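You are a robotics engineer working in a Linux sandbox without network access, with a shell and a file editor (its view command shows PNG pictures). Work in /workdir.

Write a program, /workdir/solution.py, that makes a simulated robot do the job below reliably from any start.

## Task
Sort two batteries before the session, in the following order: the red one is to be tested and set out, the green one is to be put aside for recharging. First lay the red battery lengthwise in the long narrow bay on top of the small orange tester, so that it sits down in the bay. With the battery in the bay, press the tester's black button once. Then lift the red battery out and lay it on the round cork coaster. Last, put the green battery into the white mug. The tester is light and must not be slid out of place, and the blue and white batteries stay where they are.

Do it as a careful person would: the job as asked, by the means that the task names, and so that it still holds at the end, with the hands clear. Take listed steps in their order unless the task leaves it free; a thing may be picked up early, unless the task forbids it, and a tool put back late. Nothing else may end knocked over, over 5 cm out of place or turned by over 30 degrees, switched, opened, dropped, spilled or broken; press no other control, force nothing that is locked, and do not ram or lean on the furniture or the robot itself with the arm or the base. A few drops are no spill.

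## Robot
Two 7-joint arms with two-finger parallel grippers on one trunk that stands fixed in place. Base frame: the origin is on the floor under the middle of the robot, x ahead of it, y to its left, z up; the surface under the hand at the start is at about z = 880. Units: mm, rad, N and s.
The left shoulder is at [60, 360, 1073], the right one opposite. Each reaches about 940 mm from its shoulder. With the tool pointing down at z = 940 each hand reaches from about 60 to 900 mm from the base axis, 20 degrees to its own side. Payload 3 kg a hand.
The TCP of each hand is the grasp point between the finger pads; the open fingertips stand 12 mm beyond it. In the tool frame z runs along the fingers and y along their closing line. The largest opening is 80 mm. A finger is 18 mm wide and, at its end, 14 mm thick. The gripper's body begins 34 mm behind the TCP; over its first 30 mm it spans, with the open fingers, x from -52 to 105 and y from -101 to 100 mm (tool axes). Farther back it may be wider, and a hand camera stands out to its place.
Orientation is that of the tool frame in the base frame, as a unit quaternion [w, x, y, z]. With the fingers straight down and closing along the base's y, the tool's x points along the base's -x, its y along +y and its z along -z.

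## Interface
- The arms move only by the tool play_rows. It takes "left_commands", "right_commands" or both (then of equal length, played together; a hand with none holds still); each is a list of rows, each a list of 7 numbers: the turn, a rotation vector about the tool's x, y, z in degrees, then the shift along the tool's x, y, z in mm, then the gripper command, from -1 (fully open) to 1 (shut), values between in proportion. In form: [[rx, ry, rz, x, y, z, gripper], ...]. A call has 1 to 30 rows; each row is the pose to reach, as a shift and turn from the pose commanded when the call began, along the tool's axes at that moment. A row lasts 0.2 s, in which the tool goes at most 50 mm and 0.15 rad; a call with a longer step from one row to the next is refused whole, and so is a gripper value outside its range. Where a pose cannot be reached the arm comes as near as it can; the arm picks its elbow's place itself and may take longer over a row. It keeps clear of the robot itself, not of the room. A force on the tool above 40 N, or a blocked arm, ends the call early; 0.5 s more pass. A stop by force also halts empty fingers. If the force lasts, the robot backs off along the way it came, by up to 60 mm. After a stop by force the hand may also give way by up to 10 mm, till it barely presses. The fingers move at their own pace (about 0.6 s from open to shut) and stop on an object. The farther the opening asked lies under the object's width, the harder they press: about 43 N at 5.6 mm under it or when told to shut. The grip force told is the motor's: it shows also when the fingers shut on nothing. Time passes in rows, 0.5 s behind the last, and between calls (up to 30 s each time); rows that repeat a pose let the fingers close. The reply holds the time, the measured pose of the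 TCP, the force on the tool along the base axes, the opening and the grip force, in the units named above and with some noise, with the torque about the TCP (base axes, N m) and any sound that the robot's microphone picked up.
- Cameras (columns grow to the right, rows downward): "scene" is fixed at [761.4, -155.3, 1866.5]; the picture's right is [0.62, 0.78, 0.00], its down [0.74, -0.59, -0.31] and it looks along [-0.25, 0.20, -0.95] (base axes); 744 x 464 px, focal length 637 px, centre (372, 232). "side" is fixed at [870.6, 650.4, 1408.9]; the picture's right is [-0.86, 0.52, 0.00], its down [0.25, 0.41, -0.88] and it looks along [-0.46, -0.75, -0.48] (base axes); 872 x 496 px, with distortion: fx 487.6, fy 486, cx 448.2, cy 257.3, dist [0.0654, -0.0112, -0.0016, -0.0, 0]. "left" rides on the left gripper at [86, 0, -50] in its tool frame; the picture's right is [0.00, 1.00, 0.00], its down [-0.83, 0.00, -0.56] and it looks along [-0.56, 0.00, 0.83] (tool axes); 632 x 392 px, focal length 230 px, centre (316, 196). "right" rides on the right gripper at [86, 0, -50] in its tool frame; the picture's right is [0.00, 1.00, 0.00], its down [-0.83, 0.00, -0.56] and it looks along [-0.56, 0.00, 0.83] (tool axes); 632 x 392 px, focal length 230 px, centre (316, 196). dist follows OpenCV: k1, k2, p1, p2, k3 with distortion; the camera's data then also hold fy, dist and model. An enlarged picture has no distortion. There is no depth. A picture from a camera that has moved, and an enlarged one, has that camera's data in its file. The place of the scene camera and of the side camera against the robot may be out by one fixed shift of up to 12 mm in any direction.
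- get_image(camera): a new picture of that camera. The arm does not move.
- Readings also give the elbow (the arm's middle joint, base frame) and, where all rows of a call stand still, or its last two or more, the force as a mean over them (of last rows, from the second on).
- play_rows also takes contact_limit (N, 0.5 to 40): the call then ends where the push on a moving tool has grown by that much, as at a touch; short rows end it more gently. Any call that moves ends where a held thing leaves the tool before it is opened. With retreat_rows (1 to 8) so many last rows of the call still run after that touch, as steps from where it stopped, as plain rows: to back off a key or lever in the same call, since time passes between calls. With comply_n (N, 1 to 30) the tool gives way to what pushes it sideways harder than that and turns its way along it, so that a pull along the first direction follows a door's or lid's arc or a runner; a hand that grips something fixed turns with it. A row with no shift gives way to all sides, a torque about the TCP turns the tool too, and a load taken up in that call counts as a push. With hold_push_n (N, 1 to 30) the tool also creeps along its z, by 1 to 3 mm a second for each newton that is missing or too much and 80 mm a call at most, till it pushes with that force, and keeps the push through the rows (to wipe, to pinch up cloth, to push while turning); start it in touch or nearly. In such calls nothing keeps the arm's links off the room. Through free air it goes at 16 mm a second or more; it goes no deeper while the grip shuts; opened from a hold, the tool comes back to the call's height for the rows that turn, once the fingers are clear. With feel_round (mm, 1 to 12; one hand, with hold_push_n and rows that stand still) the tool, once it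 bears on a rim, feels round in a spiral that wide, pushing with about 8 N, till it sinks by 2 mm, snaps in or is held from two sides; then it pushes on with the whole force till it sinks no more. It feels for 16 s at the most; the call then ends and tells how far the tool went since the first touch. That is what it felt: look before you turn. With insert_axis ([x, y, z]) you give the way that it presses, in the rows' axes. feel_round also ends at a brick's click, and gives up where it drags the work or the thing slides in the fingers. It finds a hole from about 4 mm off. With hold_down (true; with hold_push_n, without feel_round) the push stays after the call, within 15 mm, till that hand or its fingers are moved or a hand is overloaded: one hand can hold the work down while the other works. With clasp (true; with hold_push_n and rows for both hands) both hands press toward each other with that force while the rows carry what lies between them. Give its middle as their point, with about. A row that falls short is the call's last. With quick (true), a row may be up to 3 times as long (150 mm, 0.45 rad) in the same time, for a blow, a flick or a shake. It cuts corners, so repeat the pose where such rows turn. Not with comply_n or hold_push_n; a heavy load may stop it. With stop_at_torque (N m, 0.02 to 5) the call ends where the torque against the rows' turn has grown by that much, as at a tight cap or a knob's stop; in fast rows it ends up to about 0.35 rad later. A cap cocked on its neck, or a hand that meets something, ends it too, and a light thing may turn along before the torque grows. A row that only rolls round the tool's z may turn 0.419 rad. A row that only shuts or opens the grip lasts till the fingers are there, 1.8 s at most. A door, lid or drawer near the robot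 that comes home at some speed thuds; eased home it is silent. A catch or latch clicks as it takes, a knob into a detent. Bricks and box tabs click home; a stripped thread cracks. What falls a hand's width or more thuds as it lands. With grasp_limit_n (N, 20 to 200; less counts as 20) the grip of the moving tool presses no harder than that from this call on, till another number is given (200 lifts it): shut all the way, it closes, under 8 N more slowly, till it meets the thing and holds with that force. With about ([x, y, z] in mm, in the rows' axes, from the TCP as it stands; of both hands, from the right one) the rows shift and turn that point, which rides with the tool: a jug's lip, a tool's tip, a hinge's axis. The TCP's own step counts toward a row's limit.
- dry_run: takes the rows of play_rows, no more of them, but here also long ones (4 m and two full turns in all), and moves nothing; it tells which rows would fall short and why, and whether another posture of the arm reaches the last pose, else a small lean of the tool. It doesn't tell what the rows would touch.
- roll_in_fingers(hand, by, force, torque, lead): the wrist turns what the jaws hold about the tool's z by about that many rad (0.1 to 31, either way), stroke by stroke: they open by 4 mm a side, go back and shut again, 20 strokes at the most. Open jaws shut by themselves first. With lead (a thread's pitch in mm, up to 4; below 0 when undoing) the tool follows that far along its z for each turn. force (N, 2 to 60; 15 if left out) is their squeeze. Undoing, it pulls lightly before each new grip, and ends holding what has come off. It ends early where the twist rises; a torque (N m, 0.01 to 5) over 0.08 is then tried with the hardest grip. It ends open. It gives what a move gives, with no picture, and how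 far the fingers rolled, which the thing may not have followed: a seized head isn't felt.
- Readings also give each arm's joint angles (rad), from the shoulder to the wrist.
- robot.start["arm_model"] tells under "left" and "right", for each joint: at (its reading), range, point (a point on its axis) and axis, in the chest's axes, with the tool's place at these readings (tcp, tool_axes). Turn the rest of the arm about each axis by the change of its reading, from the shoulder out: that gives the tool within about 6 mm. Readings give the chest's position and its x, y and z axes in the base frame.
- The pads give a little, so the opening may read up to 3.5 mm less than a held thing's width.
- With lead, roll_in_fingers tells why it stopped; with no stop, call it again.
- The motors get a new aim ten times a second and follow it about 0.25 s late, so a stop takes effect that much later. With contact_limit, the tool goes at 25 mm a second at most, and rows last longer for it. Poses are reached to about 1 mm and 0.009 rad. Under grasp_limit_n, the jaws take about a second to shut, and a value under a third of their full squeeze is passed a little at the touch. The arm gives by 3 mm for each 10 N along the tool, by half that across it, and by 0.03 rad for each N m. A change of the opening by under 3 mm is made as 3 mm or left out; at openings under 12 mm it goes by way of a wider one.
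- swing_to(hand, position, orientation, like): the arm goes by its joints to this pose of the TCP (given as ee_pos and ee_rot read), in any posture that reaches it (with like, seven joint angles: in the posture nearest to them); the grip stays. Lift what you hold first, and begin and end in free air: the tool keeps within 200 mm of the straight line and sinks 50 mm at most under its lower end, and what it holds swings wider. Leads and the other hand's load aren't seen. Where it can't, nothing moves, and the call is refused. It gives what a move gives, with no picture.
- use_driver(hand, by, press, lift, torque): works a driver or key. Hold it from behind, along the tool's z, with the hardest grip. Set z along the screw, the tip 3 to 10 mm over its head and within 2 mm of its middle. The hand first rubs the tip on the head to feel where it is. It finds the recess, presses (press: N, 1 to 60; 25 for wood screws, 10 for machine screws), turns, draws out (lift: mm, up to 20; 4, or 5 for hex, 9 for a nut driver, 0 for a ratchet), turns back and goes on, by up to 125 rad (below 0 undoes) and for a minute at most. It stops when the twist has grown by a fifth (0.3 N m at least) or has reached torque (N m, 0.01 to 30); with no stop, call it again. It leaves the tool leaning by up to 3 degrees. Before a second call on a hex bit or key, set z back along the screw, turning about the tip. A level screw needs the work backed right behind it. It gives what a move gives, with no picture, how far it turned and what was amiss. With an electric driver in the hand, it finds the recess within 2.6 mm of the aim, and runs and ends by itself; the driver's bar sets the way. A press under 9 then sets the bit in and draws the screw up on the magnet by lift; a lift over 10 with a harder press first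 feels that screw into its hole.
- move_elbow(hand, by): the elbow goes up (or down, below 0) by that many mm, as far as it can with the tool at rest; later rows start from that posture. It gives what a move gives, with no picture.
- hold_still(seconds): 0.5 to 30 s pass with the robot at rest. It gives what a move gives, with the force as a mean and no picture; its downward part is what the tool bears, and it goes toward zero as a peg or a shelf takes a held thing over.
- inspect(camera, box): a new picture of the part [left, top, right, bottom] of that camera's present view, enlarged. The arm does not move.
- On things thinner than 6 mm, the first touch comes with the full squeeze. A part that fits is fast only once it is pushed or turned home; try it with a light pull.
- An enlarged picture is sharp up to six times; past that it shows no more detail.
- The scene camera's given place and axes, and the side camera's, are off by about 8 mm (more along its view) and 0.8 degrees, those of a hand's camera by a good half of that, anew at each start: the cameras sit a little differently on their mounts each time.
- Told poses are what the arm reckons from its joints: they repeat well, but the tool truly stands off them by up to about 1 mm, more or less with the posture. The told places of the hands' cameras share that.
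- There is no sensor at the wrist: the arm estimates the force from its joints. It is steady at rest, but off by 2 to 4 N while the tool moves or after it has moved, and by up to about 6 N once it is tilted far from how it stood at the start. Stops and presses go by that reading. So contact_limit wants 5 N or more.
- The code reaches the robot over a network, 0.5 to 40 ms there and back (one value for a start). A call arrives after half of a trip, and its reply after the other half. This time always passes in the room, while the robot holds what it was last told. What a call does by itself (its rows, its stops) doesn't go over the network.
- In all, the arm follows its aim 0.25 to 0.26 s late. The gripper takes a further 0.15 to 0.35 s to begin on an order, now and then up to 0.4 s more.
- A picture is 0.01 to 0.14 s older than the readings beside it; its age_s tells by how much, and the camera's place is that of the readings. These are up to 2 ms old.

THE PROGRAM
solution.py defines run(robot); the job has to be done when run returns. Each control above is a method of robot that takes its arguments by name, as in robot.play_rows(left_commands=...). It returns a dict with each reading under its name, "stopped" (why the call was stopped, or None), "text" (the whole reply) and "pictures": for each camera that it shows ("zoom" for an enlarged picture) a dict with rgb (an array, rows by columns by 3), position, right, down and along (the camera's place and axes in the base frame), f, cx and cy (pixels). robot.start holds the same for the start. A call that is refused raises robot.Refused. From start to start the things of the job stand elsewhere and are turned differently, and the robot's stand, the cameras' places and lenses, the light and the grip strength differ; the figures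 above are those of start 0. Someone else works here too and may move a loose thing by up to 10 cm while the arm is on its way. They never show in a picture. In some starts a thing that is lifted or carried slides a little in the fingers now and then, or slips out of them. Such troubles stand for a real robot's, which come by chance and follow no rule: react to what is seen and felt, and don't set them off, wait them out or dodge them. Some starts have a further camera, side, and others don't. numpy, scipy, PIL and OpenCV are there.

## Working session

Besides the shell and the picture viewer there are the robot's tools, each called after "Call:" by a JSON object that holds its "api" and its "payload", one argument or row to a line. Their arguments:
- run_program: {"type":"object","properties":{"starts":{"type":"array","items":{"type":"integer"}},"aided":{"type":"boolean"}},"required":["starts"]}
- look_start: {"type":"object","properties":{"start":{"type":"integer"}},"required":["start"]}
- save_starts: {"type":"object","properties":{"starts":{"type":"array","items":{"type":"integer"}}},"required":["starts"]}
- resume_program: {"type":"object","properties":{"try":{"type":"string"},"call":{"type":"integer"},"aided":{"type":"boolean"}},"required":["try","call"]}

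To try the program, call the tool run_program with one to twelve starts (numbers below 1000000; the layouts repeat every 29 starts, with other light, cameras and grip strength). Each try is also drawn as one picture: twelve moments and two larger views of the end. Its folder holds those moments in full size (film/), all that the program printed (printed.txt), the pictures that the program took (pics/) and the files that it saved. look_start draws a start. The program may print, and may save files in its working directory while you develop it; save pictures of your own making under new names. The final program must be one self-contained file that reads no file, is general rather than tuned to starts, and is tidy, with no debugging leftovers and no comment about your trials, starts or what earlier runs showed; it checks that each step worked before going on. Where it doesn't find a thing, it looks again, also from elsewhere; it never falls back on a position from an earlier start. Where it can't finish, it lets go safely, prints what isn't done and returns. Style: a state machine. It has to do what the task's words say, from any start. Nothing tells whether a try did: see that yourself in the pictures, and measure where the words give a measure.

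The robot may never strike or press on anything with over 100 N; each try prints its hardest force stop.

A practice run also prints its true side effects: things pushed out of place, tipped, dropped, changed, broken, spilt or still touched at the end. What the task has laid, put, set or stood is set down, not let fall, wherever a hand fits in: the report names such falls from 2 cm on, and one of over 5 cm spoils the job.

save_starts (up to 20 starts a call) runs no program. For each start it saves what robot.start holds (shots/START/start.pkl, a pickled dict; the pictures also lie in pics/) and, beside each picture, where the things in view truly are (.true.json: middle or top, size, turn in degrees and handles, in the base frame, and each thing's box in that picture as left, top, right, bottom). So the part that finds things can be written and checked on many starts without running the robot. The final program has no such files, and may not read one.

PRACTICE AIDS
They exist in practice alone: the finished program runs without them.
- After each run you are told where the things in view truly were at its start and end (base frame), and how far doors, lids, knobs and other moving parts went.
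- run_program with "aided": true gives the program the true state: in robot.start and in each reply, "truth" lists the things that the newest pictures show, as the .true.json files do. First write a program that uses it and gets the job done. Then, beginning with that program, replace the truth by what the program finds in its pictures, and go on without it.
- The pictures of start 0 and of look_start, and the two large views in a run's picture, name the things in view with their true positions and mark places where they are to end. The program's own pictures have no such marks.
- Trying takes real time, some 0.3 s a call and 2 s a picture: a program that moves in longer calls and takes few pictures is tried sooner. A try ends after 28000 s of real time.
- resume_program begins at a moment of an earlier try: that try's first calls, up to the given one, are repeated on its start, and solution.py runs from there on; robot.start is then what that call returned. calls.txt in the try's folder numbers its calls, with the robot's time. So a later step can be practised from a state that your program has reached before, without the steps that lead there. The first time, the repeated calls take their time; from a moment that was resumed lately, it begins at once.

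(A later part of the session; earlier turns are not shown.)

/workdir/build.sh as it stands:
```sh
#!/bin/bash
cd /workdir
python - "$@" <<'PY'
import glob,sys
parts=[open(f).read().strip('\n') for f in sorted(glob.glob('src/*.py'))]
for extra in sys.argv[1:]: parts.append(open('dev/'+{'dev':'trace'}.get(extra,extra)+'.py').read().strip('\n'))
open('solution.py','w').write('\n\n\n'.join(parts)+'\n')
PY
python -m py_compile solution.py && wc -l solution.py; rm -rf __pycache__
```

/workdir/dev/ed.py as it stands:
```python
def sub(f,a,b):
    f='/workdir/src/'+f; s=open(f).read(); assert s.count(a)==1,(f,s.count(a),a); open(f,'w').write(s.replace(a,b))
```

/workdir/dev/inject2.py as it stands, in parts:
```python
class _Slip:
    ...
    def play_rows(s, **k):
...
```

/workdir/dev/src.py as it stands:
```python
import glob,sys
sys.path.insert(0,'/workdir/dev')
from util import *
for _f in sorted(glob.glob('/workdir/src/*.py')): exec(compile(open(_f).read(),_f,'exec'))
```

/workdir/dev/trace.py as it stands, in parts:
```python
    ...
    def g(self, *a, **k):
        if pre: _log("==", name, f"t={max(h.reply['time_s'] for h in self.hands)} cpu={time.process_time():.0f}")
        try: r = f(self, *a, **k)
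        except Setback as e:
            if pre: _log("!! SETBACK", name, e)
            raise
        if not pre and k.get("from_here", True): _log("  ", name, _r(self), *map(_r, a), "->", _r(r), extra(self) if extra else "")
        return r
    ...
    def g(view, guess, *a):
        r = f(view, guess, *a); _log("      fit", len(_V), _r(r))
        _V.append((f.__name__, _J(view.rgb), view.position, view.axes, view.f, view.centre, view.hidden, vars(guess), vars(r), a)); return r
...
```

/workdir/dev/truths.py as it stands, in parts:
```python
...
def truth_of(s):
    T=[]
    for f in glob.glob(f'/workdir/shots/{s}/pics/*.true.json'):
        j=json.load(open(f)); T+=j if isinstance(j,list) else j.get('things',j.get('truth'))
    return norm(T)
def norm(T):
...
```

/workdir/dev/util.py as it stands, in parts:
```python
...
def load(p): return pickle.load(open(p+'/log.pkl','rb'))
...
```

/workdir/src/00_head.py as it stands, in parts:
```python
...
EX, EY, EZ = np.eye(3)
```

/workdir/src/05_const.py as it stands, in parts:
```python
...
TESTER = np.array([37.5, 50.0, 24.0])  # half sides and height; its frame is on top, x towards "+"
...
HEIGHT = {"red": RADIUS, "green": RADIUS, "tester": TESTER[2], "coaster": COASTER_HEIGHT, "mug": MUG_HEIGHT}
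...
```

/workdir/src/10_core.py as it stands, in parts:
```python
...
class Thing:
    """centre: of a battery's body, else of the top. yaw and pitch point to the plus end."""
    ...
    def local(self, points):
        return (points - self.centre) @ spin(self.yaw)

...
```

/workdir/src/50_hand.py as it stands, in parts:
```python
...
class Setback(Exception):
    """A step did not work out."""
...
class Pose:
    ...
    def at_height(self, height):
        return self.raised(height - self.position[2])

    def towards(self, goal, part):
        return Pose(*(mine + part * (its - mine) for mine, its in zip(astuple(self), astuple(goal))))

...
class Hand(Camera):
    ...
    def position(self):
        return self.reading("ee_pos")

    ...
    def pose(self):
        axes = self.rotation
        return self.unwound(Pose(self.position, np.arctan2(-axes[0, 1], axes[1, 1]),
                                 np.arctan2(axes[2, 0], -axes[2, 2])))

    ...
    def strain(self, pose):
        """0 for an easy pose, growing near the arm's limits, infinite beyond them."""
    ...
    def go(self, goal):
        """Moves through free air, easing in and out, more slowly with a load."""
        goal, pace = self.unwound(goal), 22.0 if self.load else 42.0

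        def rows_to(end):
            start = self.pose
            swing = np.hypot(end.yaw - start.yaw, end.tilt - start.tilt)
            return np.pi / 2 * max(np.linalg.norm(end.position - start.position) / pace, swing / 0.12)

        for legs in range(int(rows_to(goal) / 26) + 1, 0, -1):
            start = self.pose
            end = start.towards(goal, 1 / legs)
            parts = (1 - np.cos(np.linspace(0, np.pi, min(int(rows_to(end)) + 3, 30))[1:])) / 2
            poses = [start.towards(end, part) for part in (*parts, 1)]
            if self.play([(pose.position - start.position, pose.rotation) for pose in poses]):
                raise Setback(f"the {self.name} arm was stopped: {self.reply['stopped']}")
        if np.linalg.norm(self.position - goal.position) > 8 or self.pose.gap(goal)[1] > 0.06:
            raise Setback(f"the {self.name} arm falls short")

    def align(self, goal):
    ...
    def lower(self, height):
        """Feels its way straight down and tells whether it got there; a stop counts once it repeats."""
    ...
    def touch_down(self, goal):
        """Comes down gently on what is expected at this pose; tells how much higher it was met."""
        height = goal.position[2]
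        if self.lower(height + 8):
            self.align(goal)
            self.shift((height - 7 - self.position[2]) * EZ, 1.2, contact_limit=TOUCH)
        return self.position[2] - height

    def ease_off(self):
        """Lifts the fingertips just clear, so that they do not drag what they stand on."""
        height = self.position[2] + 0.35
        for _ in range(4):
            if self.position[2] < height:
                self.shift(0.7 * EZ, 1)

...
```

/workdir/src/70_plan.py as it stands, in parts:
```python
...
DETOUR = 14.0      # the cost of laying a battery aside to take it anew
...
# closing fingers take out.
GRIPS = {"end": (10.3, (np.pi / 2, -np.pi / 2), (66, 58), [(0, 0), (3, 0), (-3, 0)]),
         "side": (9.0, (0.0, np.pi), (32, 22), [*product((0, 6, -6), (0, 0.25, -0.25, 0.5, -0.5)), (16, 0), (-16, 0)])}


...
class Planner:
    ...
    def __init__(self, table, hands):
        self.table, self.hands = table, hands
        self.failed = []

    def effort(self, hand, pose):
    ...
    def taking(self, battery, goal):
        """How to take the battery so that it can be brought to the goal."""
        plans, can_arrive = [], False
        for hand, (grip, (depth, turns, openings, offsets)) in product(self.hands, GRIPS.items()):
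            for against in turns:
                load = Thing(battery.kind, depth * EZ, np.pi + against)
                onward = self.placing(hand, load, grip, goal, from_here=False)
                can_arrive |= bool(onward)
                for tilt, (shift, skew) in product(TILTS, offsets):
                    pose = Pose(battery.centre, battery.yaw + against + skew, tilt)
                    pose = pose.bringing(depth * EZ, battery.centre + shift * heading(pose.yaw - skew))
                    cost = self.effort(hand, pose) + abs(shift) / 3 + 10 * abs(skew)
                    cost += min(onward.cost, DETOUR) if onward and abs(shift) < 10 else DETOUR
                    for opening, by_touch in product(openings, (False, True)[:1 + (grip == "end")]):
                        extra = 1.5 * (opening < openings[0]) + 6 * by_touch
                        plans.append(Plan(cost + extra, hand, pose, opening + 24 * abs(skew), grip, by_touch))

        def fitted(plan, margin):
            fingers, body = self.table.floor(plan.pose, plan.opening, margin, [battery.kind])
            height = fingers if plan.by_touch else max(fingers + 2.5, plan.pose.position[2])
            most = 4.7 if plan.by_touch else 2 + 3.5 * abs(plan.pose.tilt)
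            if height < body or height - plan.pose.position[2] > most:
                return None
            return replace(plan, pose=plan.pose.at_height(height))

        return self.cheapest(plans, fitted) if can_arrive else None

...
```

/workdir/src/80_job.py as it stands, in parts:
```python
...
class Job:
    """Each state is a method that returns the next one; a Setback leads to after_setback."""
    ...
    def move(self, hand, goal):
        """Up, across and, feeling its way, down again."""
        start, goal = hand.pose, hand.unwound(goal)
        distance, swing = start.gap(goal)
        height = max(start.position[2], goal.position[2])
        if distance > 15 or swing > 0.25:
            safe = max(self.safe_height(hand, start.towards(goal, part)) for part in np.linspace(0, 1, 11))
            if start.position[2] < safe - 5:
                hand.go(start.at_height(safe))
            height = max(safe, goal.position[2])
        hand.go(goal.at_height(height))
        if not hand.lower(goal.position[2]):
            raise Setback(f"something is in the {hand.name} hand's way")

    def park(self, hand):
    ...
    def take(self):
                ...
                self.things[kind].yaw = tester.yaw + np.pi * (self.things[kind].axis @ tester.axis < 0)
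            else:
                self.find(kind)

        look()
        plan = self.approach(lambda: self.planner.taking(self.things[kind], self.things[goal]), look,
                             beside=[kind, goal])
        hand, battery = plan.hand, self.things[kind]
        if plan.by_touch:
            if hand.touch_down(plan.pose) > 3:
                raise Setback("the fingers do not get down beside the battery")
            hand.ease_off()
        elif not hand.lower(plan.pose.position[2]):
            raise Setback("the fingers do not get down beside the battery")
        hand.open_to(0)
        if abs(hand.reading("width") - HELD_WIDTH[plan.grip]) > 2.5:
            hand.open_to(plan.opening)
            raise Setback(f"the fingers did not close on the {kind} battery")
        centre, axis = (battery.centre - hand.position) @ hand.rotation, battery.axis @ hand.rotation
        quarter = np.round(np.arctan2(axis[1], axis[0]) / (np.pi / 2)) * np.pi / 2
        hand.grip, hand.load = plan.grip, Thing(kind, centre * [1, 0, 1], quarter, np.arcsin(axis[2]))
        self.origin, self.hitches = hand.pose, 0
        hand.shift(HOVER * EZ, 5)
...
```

View /workdir/runs/020_start40/film.png

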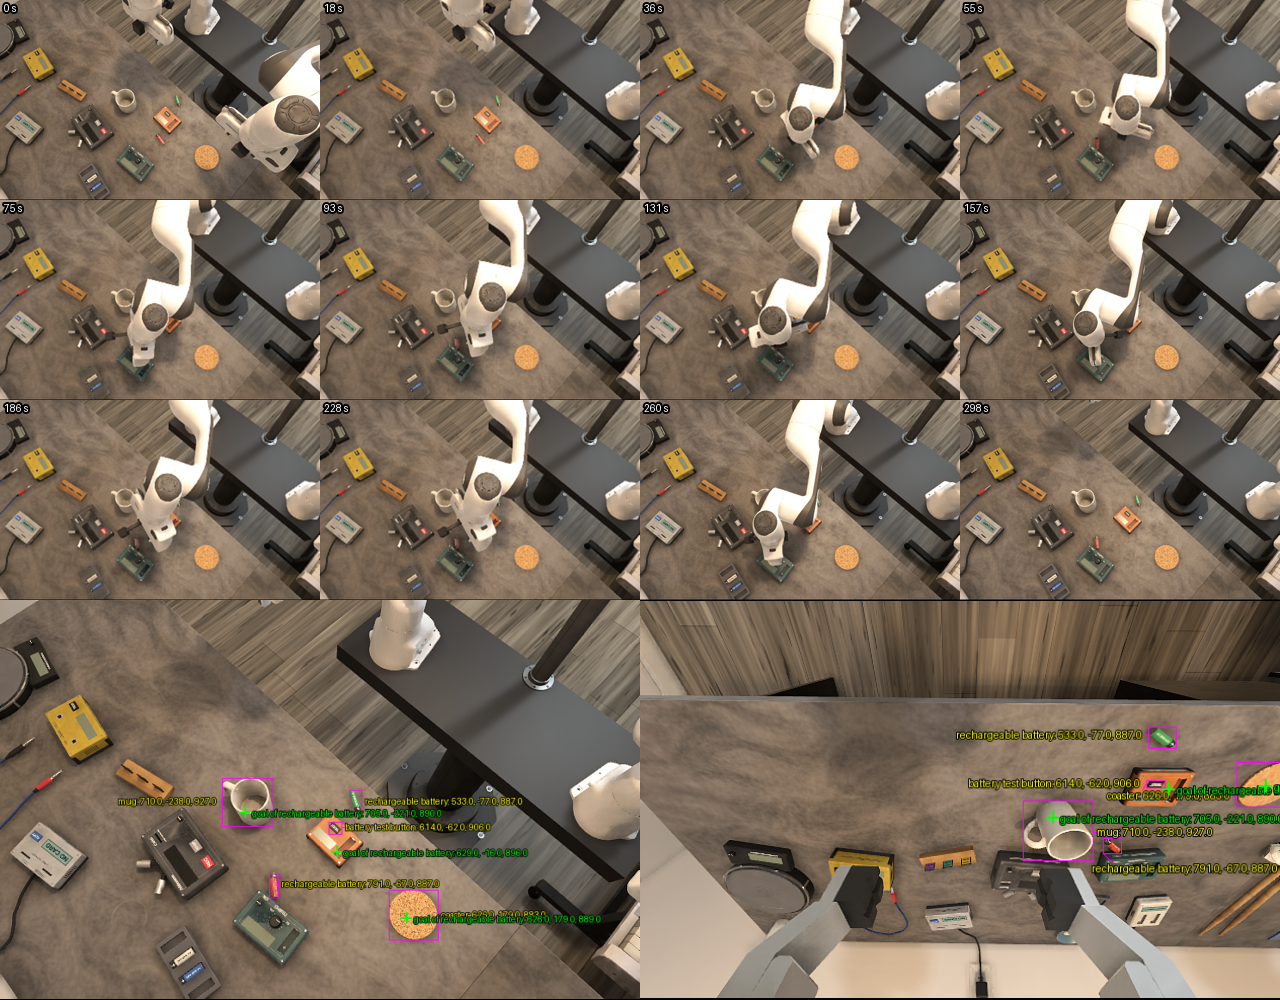

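```bash
cd /workdir && awk '$2>166 && $2<184' runs/020_start40/calls.txt; cat > /tmp/probe.py <<'EOF'
def run(robot):
    import re
    s=robot.start; print(s['text'][:900])
    print(s['right_joint angles'], s['right_elbow'], s['right_ee_pos'])
    print([j['range'] for j in s['arm_model']['right']['joints']] if 'arm_model' in s and 'joints' in s['arm_model']['right'] else s.get('arm_model',{}).get('right'))
EOF
python - <<'EOF'
import pickle
s=pickle.load(open('/workdir/shots/0/start.pkl','rb')); m=s['arm_model']['right']; print(type(m), m.keys() if isinstance(m,dict) else m)
for k,v in m.items(): print(k,v)
EOF
```

```text
130 166.3 s play_rows
131 168.4 s play_rows
132 169.6 s play_rows
133 172.5 s play_rows
134 173.9 s play_rows
135 176.0 s play_rows
136 177.8 s play_rows
137 179.9 s play_rows
<class 'dict'> dict_keys(['at', 'range', 'point', 'axis', 'slides', 'tcp', 'tool_axes'])
at [0.18954, -0.16947, 0.09407, 1.86907, 0.01606, 1.44077, 0.28047]
range [[-2.86234, 2.86234], [-1.72788, 1.72788], [-2.86234, 2.86234], [0.10472, 3.03687], [-2.86234, 2.86234], [-0.57596, 3.12414], [-3.64774, 2.07694]]
point [[60.0, -360.0, 0.0], [60.0, -360.0, 0.0], [7.6, -370.0, 311.5], [85.7, -347.2, 325.3], [461.5, -237.6, 357.6], [461.5, -237.6, 357.6], [546.1, -213.2, 250.6]]
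axis [[0.0, 0.0, 1.0], [-0.1885, 0.9821, 0.0], [-0.1657, -0.0318, 0.9857], [-0.2786, 0.9603, -0.0159], [0.9529, 0.2744, -0.1291], [-0.2767, 0.961, 0.0001], [0.0006, 0.0003, -1.0]]
slides [False, False, False, False, False, False, False]
tcp [546.2, -213.2, 150.6]
tool_axes [[-1.0, 0.0002, -0.0006], [0.0002, 1.0, 0.0003], [0.0006, 0.0003, -1.0]]
```

```bash
cd /workdir && cp solution.py /tmp/sol_keep.py && cat > solution.py <<'EOF'
import numpy as np
def run(robot):
    s=robot.start
    print(s['right_joint angles'], s['right_elbow'], s['right_ee_pos'], s['left_ee_pos'])
    rows=[[0,0,-100*k/25,0,0,-50*k/25,-.65] for k in range(1,26)]
    print(robot.dry_run(right_commands=rows)['text'][:900])
    r=robot.play_rows(right_commands=rows); print(r['text'][:1200])
EOF
```

```text
(no output)
```

Call:
{"api": "resume_program", "payload": {
  "try": "020_start40",
  "call": 132
}}

```text
start 40: the program ran to its end; ended at 175 s after 2 calls; force stops 0; side effects: none; picture: runs/021_start40/film.png
truly, at the start (base frame, mm): rechargeable battery middle [710.0, -8.0, 887.0], turned 170.0 degrees; battery tester's bay top [630.0, -16.0, 896.0], turned -90.0 degrees; battery test button middle [614.0, -62.0, 906.0], slid to -0.0 (shut 0.0, open 2.0); coaster middle [626.0, 179.0, 883.0], turned 75.0 degrees; rechargeable battery middle [533.0, -77.0, 887.0], turned -29.0 degrees; mug middle [710.0, -238.0, 927.0], turned -75.0 degrees; crumpled lyric sheet middle [799.0, 320.0, 902.0], turned 0.0 degrees; battery tester middle [630.0, -46.0, 892.0], turned -90.0 degrees; recorder power switch middle [840.0, -306.0, 923.0], slid to 0.0 (shut 0.0, open 12.0); tempo knob middle [838.0, -7.0, 917.0], turned to -0.0 degrees (shut 0.0, open 270.0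); recorder's grey button middle [853.0, -237.0, 920.0], slid to -0.0 (shut 0.0, open 2.0); recorder's red button middle [858.0, -192.0, 920.0], slid to -0.0 (shut 0.0, open 2.0); metronome middle [850.0, -10.0, 895.0], turned -83.0 degrees
truly, at the end (base frame, mm): rechargeable battery middle [791.0, -67.0, 887.0], turned 142.0 degrees; battery tester's bay top [629.0, -16.0, 896.0], turned -90.0 degrees; battery test button middle [614.0, -62.0, 906.0], slid to -0.0 (shut 0.0, open 2.0); coaster middle [626.0, 179.0, 883.0], turned 75.0 degrees; rechargeable battery middle [533.0, -77.0, 887.0], turned -29.0 degrees; mug middle [710.0, -238.0, 927.0], turned -75.0 degrees; metronome switch middle [836.0, -57.0, 915.0], slid to 0.0 (shut 0.0, open 12.0); tempo knob middle [838.0, -7.0, 917.0], turned to 0.0 degrees (shut 0.0, open 270.0); metronome middle [850.0, -9.0, 895.0], turned -83.0 degrees; recorder's red button middle [858.0, -192.0, 920.0], slid to -0.0 (shut 0.0, open 2.0); battery tester middle [630.0, -46.0, 892.0], turned -90.0 degrees; recorder's grey button middle [853.0, -237.0, 920.0], slid to -0.0 (shut 0.0, open 2.0); desk recorder middle [904.0, -253.0, 899.0], turned -96.0 degrees; rechargeable battery middle [1018.0, -87.0, 893.0], turned -98.0 degrees; rechargeable battery middle [1023.0, -51.0, 893.0], turned -98.0 degrees; battery caddy middle [1020.0, -70.0, 886.0], turned -98.0 degrees
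truly, parts that move: battery test button slides from 0 (shut) to 2 (open) mm: -0 at the start, -0 to -0 on the way, -0 at the end; recorder power switch slides from 0 (shut) to 12 (open) mm: 0 at the start, 0 to 0 on the way, 0 at the end; tempo knob turns from 0 (shut) to 270 (open) degrees: -0 at the start, -0 to -0 on the way, 0 at the end; recorder's grey button slides from 0 (shut) to 2 (open) mm: -0 at the start, -0 to -0 on the way, -0 at the end; recorder's red button slides from 0 (shut) to 2 (open) mm: -0 at the start, -0 to -0 on the way, -0 at the end; metronome switch slides from 0 (shut) to 12 (open) mm: 0 at the start, 0 to 0 on the way, 0 at the end
[0.354, 1.042, 0.08, 0.703, -0.073, 1.4, 1.08] [351.9, -245.0, 1161.9] [796.2, -60.3, 970.2] [479.8, 420.2, 1230.3]
right hand would fall short: row 24, 25 (row 24: the arm is stretched; short by 3.0 mm and 0.07 rad; no clear posture reaches the last pose from here; it does with the tool turned by [0.07, -0.244, 0.0] rad about the base axes)
time_s: 174.8
left_ee_pos: [479.9, 420.2, 1230.3]
left_ee_rot: [0.0, 0.0, 1.0, 0.0]
left_contact_force: [0.2, -0.3, -0.3]
left_wrist_torque: [-0.05, 0.02, 0.02]
left_width: 80.2
left_grip_force: 0.0
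left_joint angles: [0.003, -0.426, -0.115, 2.096, -0.047, 1.468, -0.098]
left_elbow: [4.0, 369.7, 1395.0]
right_ee_pos: [793.7, -60.6, 1013.8]
right_ee_rot: [0.001, -0.42, 0.907, 0.0]
right_contact_force: [-0.7, 1.4, -0.5]
right_wrist_torque: [0.05, 0.08, 0.07]
right_width: 66.1
right_grip_force: 0.2
right_joint angles: [0.332, 1.131, 0.215, 0.436, -0.194, 1.581, -0.445]
right_elbow: [357.0, -238.8, 1135.2]
right hand out of reach, approached as far as the arm can: row 23 (row 23: the arm is stretched; short by 3.0 mm and 0.07 rad)
right joints allow a turn about the tool's z of: [2.618, -3.142]
chest position: [-0.0, 0.1, 1072.8]
chest axes: [[1.0, 0.0, 0.0], [0.0, 1.0, 0.0], [0.0, 0.0, 1.0]]
```

```bash
cd /workdir/dev && python - <<'EOF'
from ed import sub
sub('50_hand.py','''        for legs in range(int(rows_to(goal) / 26) + 1, 0, -1):
            start = self.pose
            end''','''        for _ in range(6):
            start, legs = self.pose, int(rows_to(goal) / 26) + 1
            end''')
sub('50_hand.py','''was stopped: {self.reply['stopped']}")
''','''was stopped: {self.reply['stopped']}")
            if legs == 1:
                break
''')
sub('80_job.py','''            height = max(safe, goal.position[2])
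        hand.go(goal.at_height(height))
''','''            height = max(safe, goal.position[2])
            if max(hand.strain(hand.pose.towards(goal, part)) for part in (0.2, 0.4)) > 3:  # too far out to rise
                hand.go(goal.towards(start, 0.5).at_height(hand.position[2]))
        hand.go(goal.at_height(height))
''')
sub('80_job.py','''        if plan.by_touch:
            if hand.touch_down(plan.pose) > 3:
                raise Setback("the fingers do not get down beside the battery")
            hand.ease_off()
        elif not hand.lower(plan.pose.position[2]):
            raise Setback("the fingers do not get down beside the battery")
''','''        is_down = hand.touch_down(plan.pose) < 3 if plan.by_touch else hand.lower(plan.pose.position[2])
        if not is_down:
            self.planner.bumped.append(plan.pose)
            raise Setback("the fingers do not get down beside the battery")
        if plan.by_touch:
            hand.ease_off()
''')
sub('70_plan.py','''        self.failed = []
''','''        self.failed = []  # plans
        self.bumped = []  # poses above which the fingers met something unknown
''')
sub('70_plan.py','''GRIPS = {"end": (10.3, (np.pi / 2, -np.pi / 2), (66, 58), [(0, 0), (3, 0), (-3, 0)]),
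         "side": (9.0, (0.0, np.pi), (32, 22), [*product((0, 6, -6), (0, 0.25, -0.25, 0.5, -0.5)), (16, 0), (-16, 0)])}
''','''GRIPS = {"end": (10.3, (np.pi / 2, -np.pi / 2), (66, 58), [*product((0, 3, -3, 6, -6), (0, 0.12, -0.12))]),
         "side": (9.0, (0.0, np.pi), (32, 22),
                  [*product((0, 6, -6), (0, 0.25, -0.25, 0.5, -0.5)), (16, 0), (-16, 0)])}
''')
sub('70_plan.py','''                    cost += min(onward.cost, DETOUR) if onward and abs(shift) < 10 else DETOUR
''','''                    is_true = abs(shift) < 10 if grip == "side" else abs(shift) < 5 and not skew
                    cost += min(onward.cost, DETOUR) if onward and is_true else DETOUR
                    cost += DETOUR * sum(other.gap(pose)[0] < 12 and abs(np.sin(other.yaw - pose.yaw)) < 0.3
                                         for other in self.bumped)
''')
EOF
cat > t_adj.py <<'EOF'
from src import *
from truths import *
import time,collections
from multiprocessing import Pool
class Rb: Refused=Exception
def one(seed):
    rng=np.random.default_rng(seed); s=seed%29
    rb=Rb(); rb.start=pickle.load(open(f'/workdir/shots/{s}/start.pkl','rb')); J=Job(rb); T=truth_of(s)
    for k,(p,a) in T.items(): J.things[k]=Thing(k,np.r_[p[:2],880+HEIGHT[k]],a if k!='mug' else 0,handles=(a-.07,a,a+.07) if k=='mug' else ())
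    t=J.things['tester']
    while 1:
        c=t.centre+np.r_[rng.uniform(-80,80,2),-17]; y=rng.uniform(0,6.28); g=Thing('red',c,y)
        P=np.array([c+a*g.axis+b*np.cross(EZ,g.axis) for a in np.linspace(-25,25,11) for b in (-7,7)])
        gap=np.linalg.norm(np.maximum(abs(t.local(P)[:,:2])-TESTER[:2],0),axis=1).min()
        if 0<gap<4: break
    J.things['red']=g; t0=time.time(); c=J.planner.taking(g,t)
    return ('none',round(np.degrees(y)%90),round(gap,1)) if not c else (c.grip,'aside' if c.cost>14 else 'ok',round(time.time()-t0))
if __name__=='__main__':
    with Pool(2) as p: R=p.map(one,range(70))
    for k,v in sorted(collections.Counter(R).items(),key=str): print(k,v)
EOF
time OMP_NUM_THREADS=1 python t_adj.py
```

```text
('end', 'aside', 1) 2
('end', 'aside', 2) 4
('end', 'ok', 0) 25
('end', 'ok', 1) 1
('none', 61, np.float64(1.1)) 1
('none', 68, np.float64(0.5)) 1
('side', 'aside', 1) 21
('side', 'aside', 2) 8
('side', 'aside', 3) 3
('side', 'aside', 4) 3
('side', 'aside', 5) 1
real	0m54.834s
user	1m40.972s
sys	0m1.728s
```

```bash
cd /workdir && ./build.sh dev inject2
```

```text
1530 solution.py
```

Call:
{"api": "run_program", "payload": {
  "starts": [38,40,45,46,47,48]
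}}

```text
start 38: the program ran to its end; ended at 247 s after 168 calls; force stops 0; side effects: none; picture: runs/022_start38/film.png
truly, at the start (base frame, mm): rechargeable battery middle [707.0, 166.0, 887.0], turned -23.0 degrees; battery tester's bay top [630.0, -2.0, 896.0], turned -90.0 degrees; battery test button middle [614.0, -48.0, 906.0], slid to -0.0 (shut 0.0, open 2.0); coaster middle [685.0, 281.0, 883.0], turned -175.0 degrees; rechargeable battery middle [624.0, -402.0, 887.0], turned -22.0 degrees; mug middle [591.0, -254.0, 927.0], turned 2.0 degrees; crumpled lyric sheet middle [799.0, 320.0, 902.0], turned 0.0 degrees; battery tester middle [630.0, -32.0, 892.0], turned -90.0 degrees
truly, at the end (base frame, mm): rechargeable battery middle [684.0, 280.0, 893.0], turned 105.0 degrees; battery tester's bay top [630.0, -2.0, 896.0], turned -90.0 degrees; battery test button middle [614.0, -48.0, 906.0], slid to -0.0 (shut 0.0, open 2.0); coaster middle [685.0, 281.0, 883.0], turned -175.0 degrees; rechargeable battery middle [574.0, -253.0, 894.0], turned -138.0 degrees; mug middle [591.0, -254.0, 927.0], turned 2.0 degrees
truly, parts that move: battery test button slides from 0 (shut) to 2 (open) mm: -0 at the start, -0 to 2 on the way, -0 at the end; recorder power switch slides from 0 (shut) to 12 (open) mm: 0 at the start, 0 to 0 on the way, 0 at the end; recorder's grey button slides from 0 (shut) to 2 (open) mm: -0 at the start, -0 to -0 on the way, -0 at the end; recorder's red button slides from 0 (shut) to 2 (open) mm: -0 at the start, -0 to -0 on the way, -0 at the end; metronome switch slides from 0 (shut) to 12 (open) mm: 0 at the start, 0 to 0 on the way, 0 at the end; tempo knob turns from 0 (shut) to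 270 (open) degrees: -0 at the start, -0 to -0 on the way, -0 at the end; lead test button slides from 0 (shut) to 2 (open) mm: -0 at the start, -0 to -0 on the way, -0 at the end
INJECT red end at [632.4, 3.4, 960.3]
seat: the red battery slipped from the fingers
INJECT red end at [632.6, 9.4, 956.6]
lay_on_coaster: the red battery slipped from the fingers
INJECT green side at [583.5, -286.9, 1024.5]
put_into_mug: the green battery slipped from the fingers
All done.

start 40: the program ran to its end; ended at 254 s after 192 calls; force stops 0; side effects: none; picture: runs/022_start40/film.png
truly, at the start (base frame, mm): rechargeable battery middle [710.0, -8.0, 887.0], turned 170.0 degrees; battery tester's bay top [630.0, -16.0, 896.0], turned -90.0 degrees; battery test button middle [614.0, -62.0, 906.0], slid to -0.0 (shut 0.0, open 2.0); coaster middle [626.0, 179.0, 883.0], turned 75.0 degrees; rechargeable battery middle [533.0, -77.0, 887.0], turned -29.0 degrees; mug middle [710.0, -238.0, 927.0], turned -75.0 degrees; crumpled lyric sheet middle [799.0, 320.0, 902.0], turned 0.0 degrees; battery tester middle [630.0, -46.0, 892.0], turned -90.0 degrees; recorder power switch middle [840.0, -306.0, 923.0], slid to 0.0 (shut 0.0, open 12.0); tempo knob middle [838.0, -7.0, 917.0], turned to -0.0 degrees (shut 0.0, open 270.0); recorder's grey button middle [853.0, -237.0, 920.0], slid to -0.0 (shut 0.0, open 2.0); recorder's red button middle [858.0, -192.0, 920.0], slid to -0.0 (shut 0.0, open 2.0); metronome middle [850.0, -10.0, 895.0], turned -83.0 degrees
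truly, at the end (base frame, mm): rechargeable battery middle [625.0, 179.0, 893.0], turned 106.0 degrees; battery tester's bay top [630.0, -16.0, 896.0], turned -90.0 degrees; battery test button middle [614.0, -62.0, 906.0], slid to -0.0 (shut 0.0, open 2.0); coaster middle [626.0, 179.0, 883.0], turned 75.0 degrees; rechargeable battery middle [718.0, -228.0, 894.0], turned -23.0 degrees; mug middle [710.0, -238.0, 927.0], turned -75.0 degrees
truly, parts that move: battery test button slides from 0 (shut) to 2 (open) mm: -0 at the start, -0 to 2 on the way, -0 at the end; recorder power switch slides from 0 (shut) to 12 (open) mm: 0 at the start, 0 to 0 on the way, 0 at the end; tempo knob turns from 0 (shut) to 270 (open) degrees: -0 at the start, -0 to -0 on the way, -0 at the end; recorder's grey button slides from 0 (shut) to 2 (open) mm: -0 at the start, -0 to -0 on the way, -0 at the end; recorder's red button slides from 0 (shut) to 2 (open) mm: -0 at the start, -0 to -0 on the way, -0 at the end; metronome switch slides from 0 (shut) to 12 (open) mm: 0 at the start, 0 to 0 on the way, 0 at the end
INJECT red end at [679.7, -10.9, 959.8]
seat: the red battery slipped from the fingers
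INJECT red end at [628.6, -6.4, 956.0]
lay_on_coaster: the red battery slipped from the fingers
INJECT green side at [684.7, -204.2, 1025.2]
put_into_mug: the green battery slipped from the fingers
All done.

start 45: the program ran to its end; ended at 237 s after 161 calls; force stops 0; side effects: none; picture: runs/022_start45/film.png
truly, at the start (base frame, mm): rechargeable battery middle [714.0, 292.0, 887.0], turned -12.0 degrees; battery tester's bay top [630.0, 22.0, 896.0], turned -90.0 degrees; battery test button middle [614.0, -24.0, 906.0], slid to -0.0 (shut 0.0, open 2.0); coaster middle [619.0, 142.0, 883.0], turned 30.0 degrees; rechargeable battery middle [509.0, -74.0, 887.0], turned 62.0 degrees; mug middle [599.0, -389.0, 927.0], turned 77.0 degrees; battery tester middle [630.0, -8.0, 892.0], turned -90.0 degrees; recorder's grey button middle [853.0, -237.0, 920.0], slid to -0.0 (shut 0.0, open 2.0); recorder's red button middle [858.0, -192.0, 920.0], slid to -0.0 (shut 0.0, open 2.0); recorder power switch middle [840.0, -306.0, 923.0], slid to 0.0 (shut 0.0, open 12.0); metronome switch middle [836.0, -58.0, 915.0], slid to 0.0 (shut 0.0, open 12.0); crumpled lyric sheet middle [799.0, 320.0, 902.0], turned 0.0 degrees
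truly, at the end (base frame, mm): rechargeable battery middle [620.0, 142.0, 893.0], turned 75.0 degrees; battery tester's bay top [630.0, 22.0, 896.0], turned -90.0 degrees; battery test button middle [614.0, -24.0, 906.0], slid to -0.0 (shut 0.0, open 2.0); coaster middle [619.0, 142.0, 883.0], turned 30.0 degrees; rechargeable battery middle [604.0, -394.0, 894.0], turned -129.0 degrees; mug middle [599.0, -388.0, 927.0], turned 77.0 degrees
truly, parts that move: battery test button slides from 0 (shut) to 2 (open) mm: -0 at the start, -0 to 2 on the way, -0 at the end; recorder's grey button slides from 0 (shut) to 2 (open) mm: -0 at the start, -0 to -0 on the way, -0 at the end; recorder's red button slides from 0 (shut) to 2 (open) mm: -0 at the start, -0 to -0 on the way, -0 at the end; recorder power switch slides from 0 (shut) to 12 (open) mm: 0 at the start, 0 to 0 on the way, 0 at the end; metronome switch slides from 0 (shut) to 12 (open) mm: 0 at the start, 0 to 0 on the way, 0 at the end; tempo knob turns from 0 (shut) to 270 (open) degrees: -0 at the start, -0 to -0 on the way, -0 at the end; lead test button slides from 0 (shut) to 2 (open) mm: -0 at the start, -0 to -0 on the way, -0 at the end
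INJECT red end at [636.7, 43.6, 960.1]
seat: the red battery slipped from the fingers
INJECT red end at [625.8, 83.5, 958.3]
lay_on_coaster: the red battery slipped from the fingers
INJECT green side at [592.7, -388.9, 1023.6]
put_into_mug: the green battery slipped from the fingers
All done.

start 46: the program ran to its end; ended at 245 s after 162 calls; force stops 0; side effects: none; picture: runs/022_start46/film.png
truly, at the start (base frame, mm): rechargeable battery middle [750.0, -56.0, 887.0], turned -63.0 degrees; battery tester's bay top [630.0, 43.0, 896.0], turned -90.0 degrees; battery test button middle [614.0, -3.0, 906.0], slid to -0.0 (shut 0.0, open 2.0); coaster middle [802.0, 139.0, 883.0], turned 94.0 degrees; rechargeable battery middle [541.0, -169.0, 887.0], turned -80.0 degrees; mug middle [679.0, -406.0, 927.0], turned -162.0 degrees; battery tester middle [630.0, 13.0, 892.0], turned -90.0 degrees; recorder power switch middle [840.0, -356.0, 923.0], slid to 0.0 (shut 0.0, open 12.0); recorder's grey button middle [853.0, -287.0, 920.0], slid to -0.0 (shut 0.0, open 2.0)
truly, at the end (base frame, mm): rechargeable battery middle [801.0, 140.0, 893.0], turned -90.0 degrees; battery tester's bay top [630.0, 43.0, 896.0], turned -90.0 degrees; battery test button middle [614.0, -3.0, 906.0], slid to -0.0 (shut 0.0, open 2.0); coaster middle [802.0, 139.0, 883.0], turned 94.0 degrees; rechargeable battery middle [689.0, -393.0, 894.0], turned -43.0 degrees; mug middle [679.0, -406.0, 927.0], turned -162.0 degrees
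truly, parts that move: battery test button slides from 0 (shut) to 2 (open) mm: -0 at the start, -0 to 2 on the way, -0 at the end; recorder power switch slides from 0 (shut) to 12 (open) mm: 0 at the start, 0 to 0 on the way, 0 at the end; recorder's grey button slides from 0 (shut) to 2 (open) mm: -0 at the start, -0 to -0 on the way, -0 at the end; recorder's red button slides from 0 (shut) to 2 (open) mm: -0 at the start, -0 to -0 on the way, -0 at the end; metronome switch slides from 0 (shut) to 12 (open) mm: 0 at the start, 0 to 0 on the way, 0 at the end; tempo knob turns from 0 (shut) to 270 (open) degrees: -0 at the start, -0 to -0 on the way, -0 at the end
INJECT red end at [668.7, 11.3, 959.3]
seat: the red battery slipped from the fingers
INJECT red end at [688.6, 76.6, 957.3]
lay_on_coaster: the red battery slipped from the fingers
INJECT green side at [684.8, -379.6, 1024.0]
put_into_mug: the green battery slipped from the fingers
All done.

start 47: the program ran to its end; ended at 268 s after 186 calls; force stops 0; side effects: none; picture: runs/022_start47/film.png
truly, at the start (base frame, mm): rechargeable battery middle [761.0, 176.0, 887.0], turned -160.0 degrees; battery tester's bay top [698.0, 60.0, 896.0], turned -90.0 degrees; battery test button middle [682.0, 14.0, 906.0], slid to -0.0 (shut 0.0, open 2.0); coaster middle [609.0, 302.0, 883.0], turned -85.0 degrees; rechargeable battery middle [714.0, -164.0, 887.0], turned -18.0 degrees; mug middle [652.0, -376.0, 927.0], turned 150.0 degrees; battery tester middle [698.0, 30.0, 892.0], turned -90.0 degrees; recorder's grey button middle [853.0, -237.0, 920.0], slid to -0.0 (shut 0.0, open 2.0); recorder power switch middle [840.0, -306.0, 923.0], slid to 0.0 (shut 0.0, open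 12.0); recorder's red button middle [858.0, -192.0, 920.0], slid to -0.0 (shut 0.0, open 2.0); metronome switch middle [836.0, -58.0, 915.0], slid to 0.0 (shut 0.0, open 12.0)
truly, at the end (base frame, mm): rechargeable battery middle [610.0, 304.0, 893.0], turned -75.0 degrees; battery tester's bay top [698.0, 60.0, 896.0], turned -90.0 degrees; battery test button middle [682.0, 14.0, 906.0], slid to -0.0 (shut 0.0, open 2.0); coaster middle [609.0, 302.0, 883.0], turned -85.0 degrees; rechargeable battery middle [665.0, -389.0, 894.0], turned -31.0 degrees; mug middle [653.0, -376.0, 927.0], turned 150.0 degrees
truly, parts that move: battery test button slides from 0 (shut) to 2 (open) mm: -0 at the start, -0 to 2 on the way, -0 at the end; recorder's grey button slides from 0 (shut) to 2 (open) mm: -0 at the start, -0 to -0 on the way, -0 at the end; recorder power switch slides from 0 (shut) to 12 (open) mm: 0 at the start, 0 to 0 on the way, 0 at the end; recorder's red button slides from 0 (shut) to 2 (open) mm: -0 at the start, -0 to -0 on the way, -0 at the end; metronome switch slides from 0 (shut) to 12 (open) mm: 0 at the start, 0 to 0 on the way, 0 at the end; tempo knob turns from 0 (shut) to 270 (open) degrees: -0 at the start, -0 to -0 on the way, -0 at the end; b seven piano key turns from 0 (shut) to 3 (open) degrees: -0 at the start, -0 to -0 on the way, -0 at the end; lead test button slides from 0 (shut) to 2 (open) mm: -0 at the start, -0 to -0 on the way, -0 at the end
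INJECT red end at [706.3, 75.0, 959.6]
seat: the red battery slipped from the fingers
INJECT red end at [685.6, 94.4, 956.9]
lay_on_coaster: the red battery slipped from the fingers
INJECT green side at [675.3, -345.0, 1024.0]
put_into_mug: the green battery slipped from the fingers
All done.

start 48: the program ran to its end; ended at 476 s after 205 calls; force stops 0; side effects: none; picture: runs/022_start48/film.png
truly, at the start (base frame, mm): rechargeable battery middle [704.0, 228.0, 887.0], turned 134.0 degrees; battery tester's bay top [583.0, 60.0, 896.0], turned -90.0 degrees; battery test button middle [567.0, 14.0, 906.0], slid to -0.0 (shut 0.0, open 2.0); coaster middle [540.0, 453.0, 883.0], turned -46.0 degrees; rechargeable battery middle [684.0, -185.0, 887.0], turned 160.0 degrees; mug middle [706.0, -399.0, 927.0], turned -63.0 degrees; battery tester middle [583.0, 30.0, 892.0], turned -90.0 degrees; metronome switch middle [836.0, -58.0, 915.0], slid to 0.0 (shut 0.0, open 12.0); recorder's red button middle [858.0, -192.0, 920.0], slid to -0.0 (shut 0.0, open 2.0); recorder's grey button middle [853.0, -237.0, 920.0], slid to -0.0 (shut 0.0, open 2.0); recorder power switch middle [840.0, -306.0, 923.0], slid to 0.0 (shut 0.0, open 12.0); tempo knob middle [838.0, -7.0, 917.0], turned to -0.0 degrees (shut 0.0, open 270.0)
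truly, at the end (base frame, mm): rechargeable battery middle [539.0, 454.0, 893.0], turned -30.0 degrees; battery tester's bay top [583.0, 60.0, 896.0], turned -90.0 degrees; battery test button middle [567.0, 14.0, 906.0], slid to -0.0 (shut 0.0, open 2.0); coaster middle [540.0, 453.0, 883.0], turned -46.0 degrees; rechargeable battery middle [691.0, -377.0, 894.0], turned 110.0 degrees; mug middle [706.0, -399.0, 927.0], turned -63.0 degrees
truly, parts that move: battery test button slides from 0 (shut) to 2 (open) mm: -0 at the start, -0 to 2 on the way, -0 at the end; metronome switch slides from 0 (shut) to 12 (open) mm: 0 at the start, 0 to 0 on the way, 0 at the end; recorder's red button slides from 0 (shut) to 2 (open) mm: -0 at the start, -0 to -0 on the way, -0 at the end; recorder's grey button slides from 0 (shut) to 2 (open) mm: -0 at the start, -0 to -0 on the way, -0 at the end; recorder power switch slides from 0 (shut) to 12 (open) mm: 0 at the start, 0 to 0 on the way, 0 at the end; tempo knob turns from 0 (shut) to 270 (open) degrees: -0 at the start, -0 to -0 on the way, -0 at the end; c eight piano key turns from 0 (shut) to 3 (open) degrees: -0 at the start, -0 to -0 on the way, -0 at the end; b seven piano key turns from 0 (shut) to 3 (open) degrees: -0 at the start, -0 to -0 on the way, -0 at the end
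INJECT red end at [587.5, 66.8, 959.2]
seat: the red battery slipped from the fingers
INJECT red end at [579.8, 88.3, 956.6]
lay_on_coaster: the red battery slipped from the fingers
take: the fingers do not get down beside the battery
take: the fingers do not get down beside the battery
INJECT green side at [694.8, -354.4, 1025.2]
put_into_mug: the green battery slipped from the fingers
All done.
```

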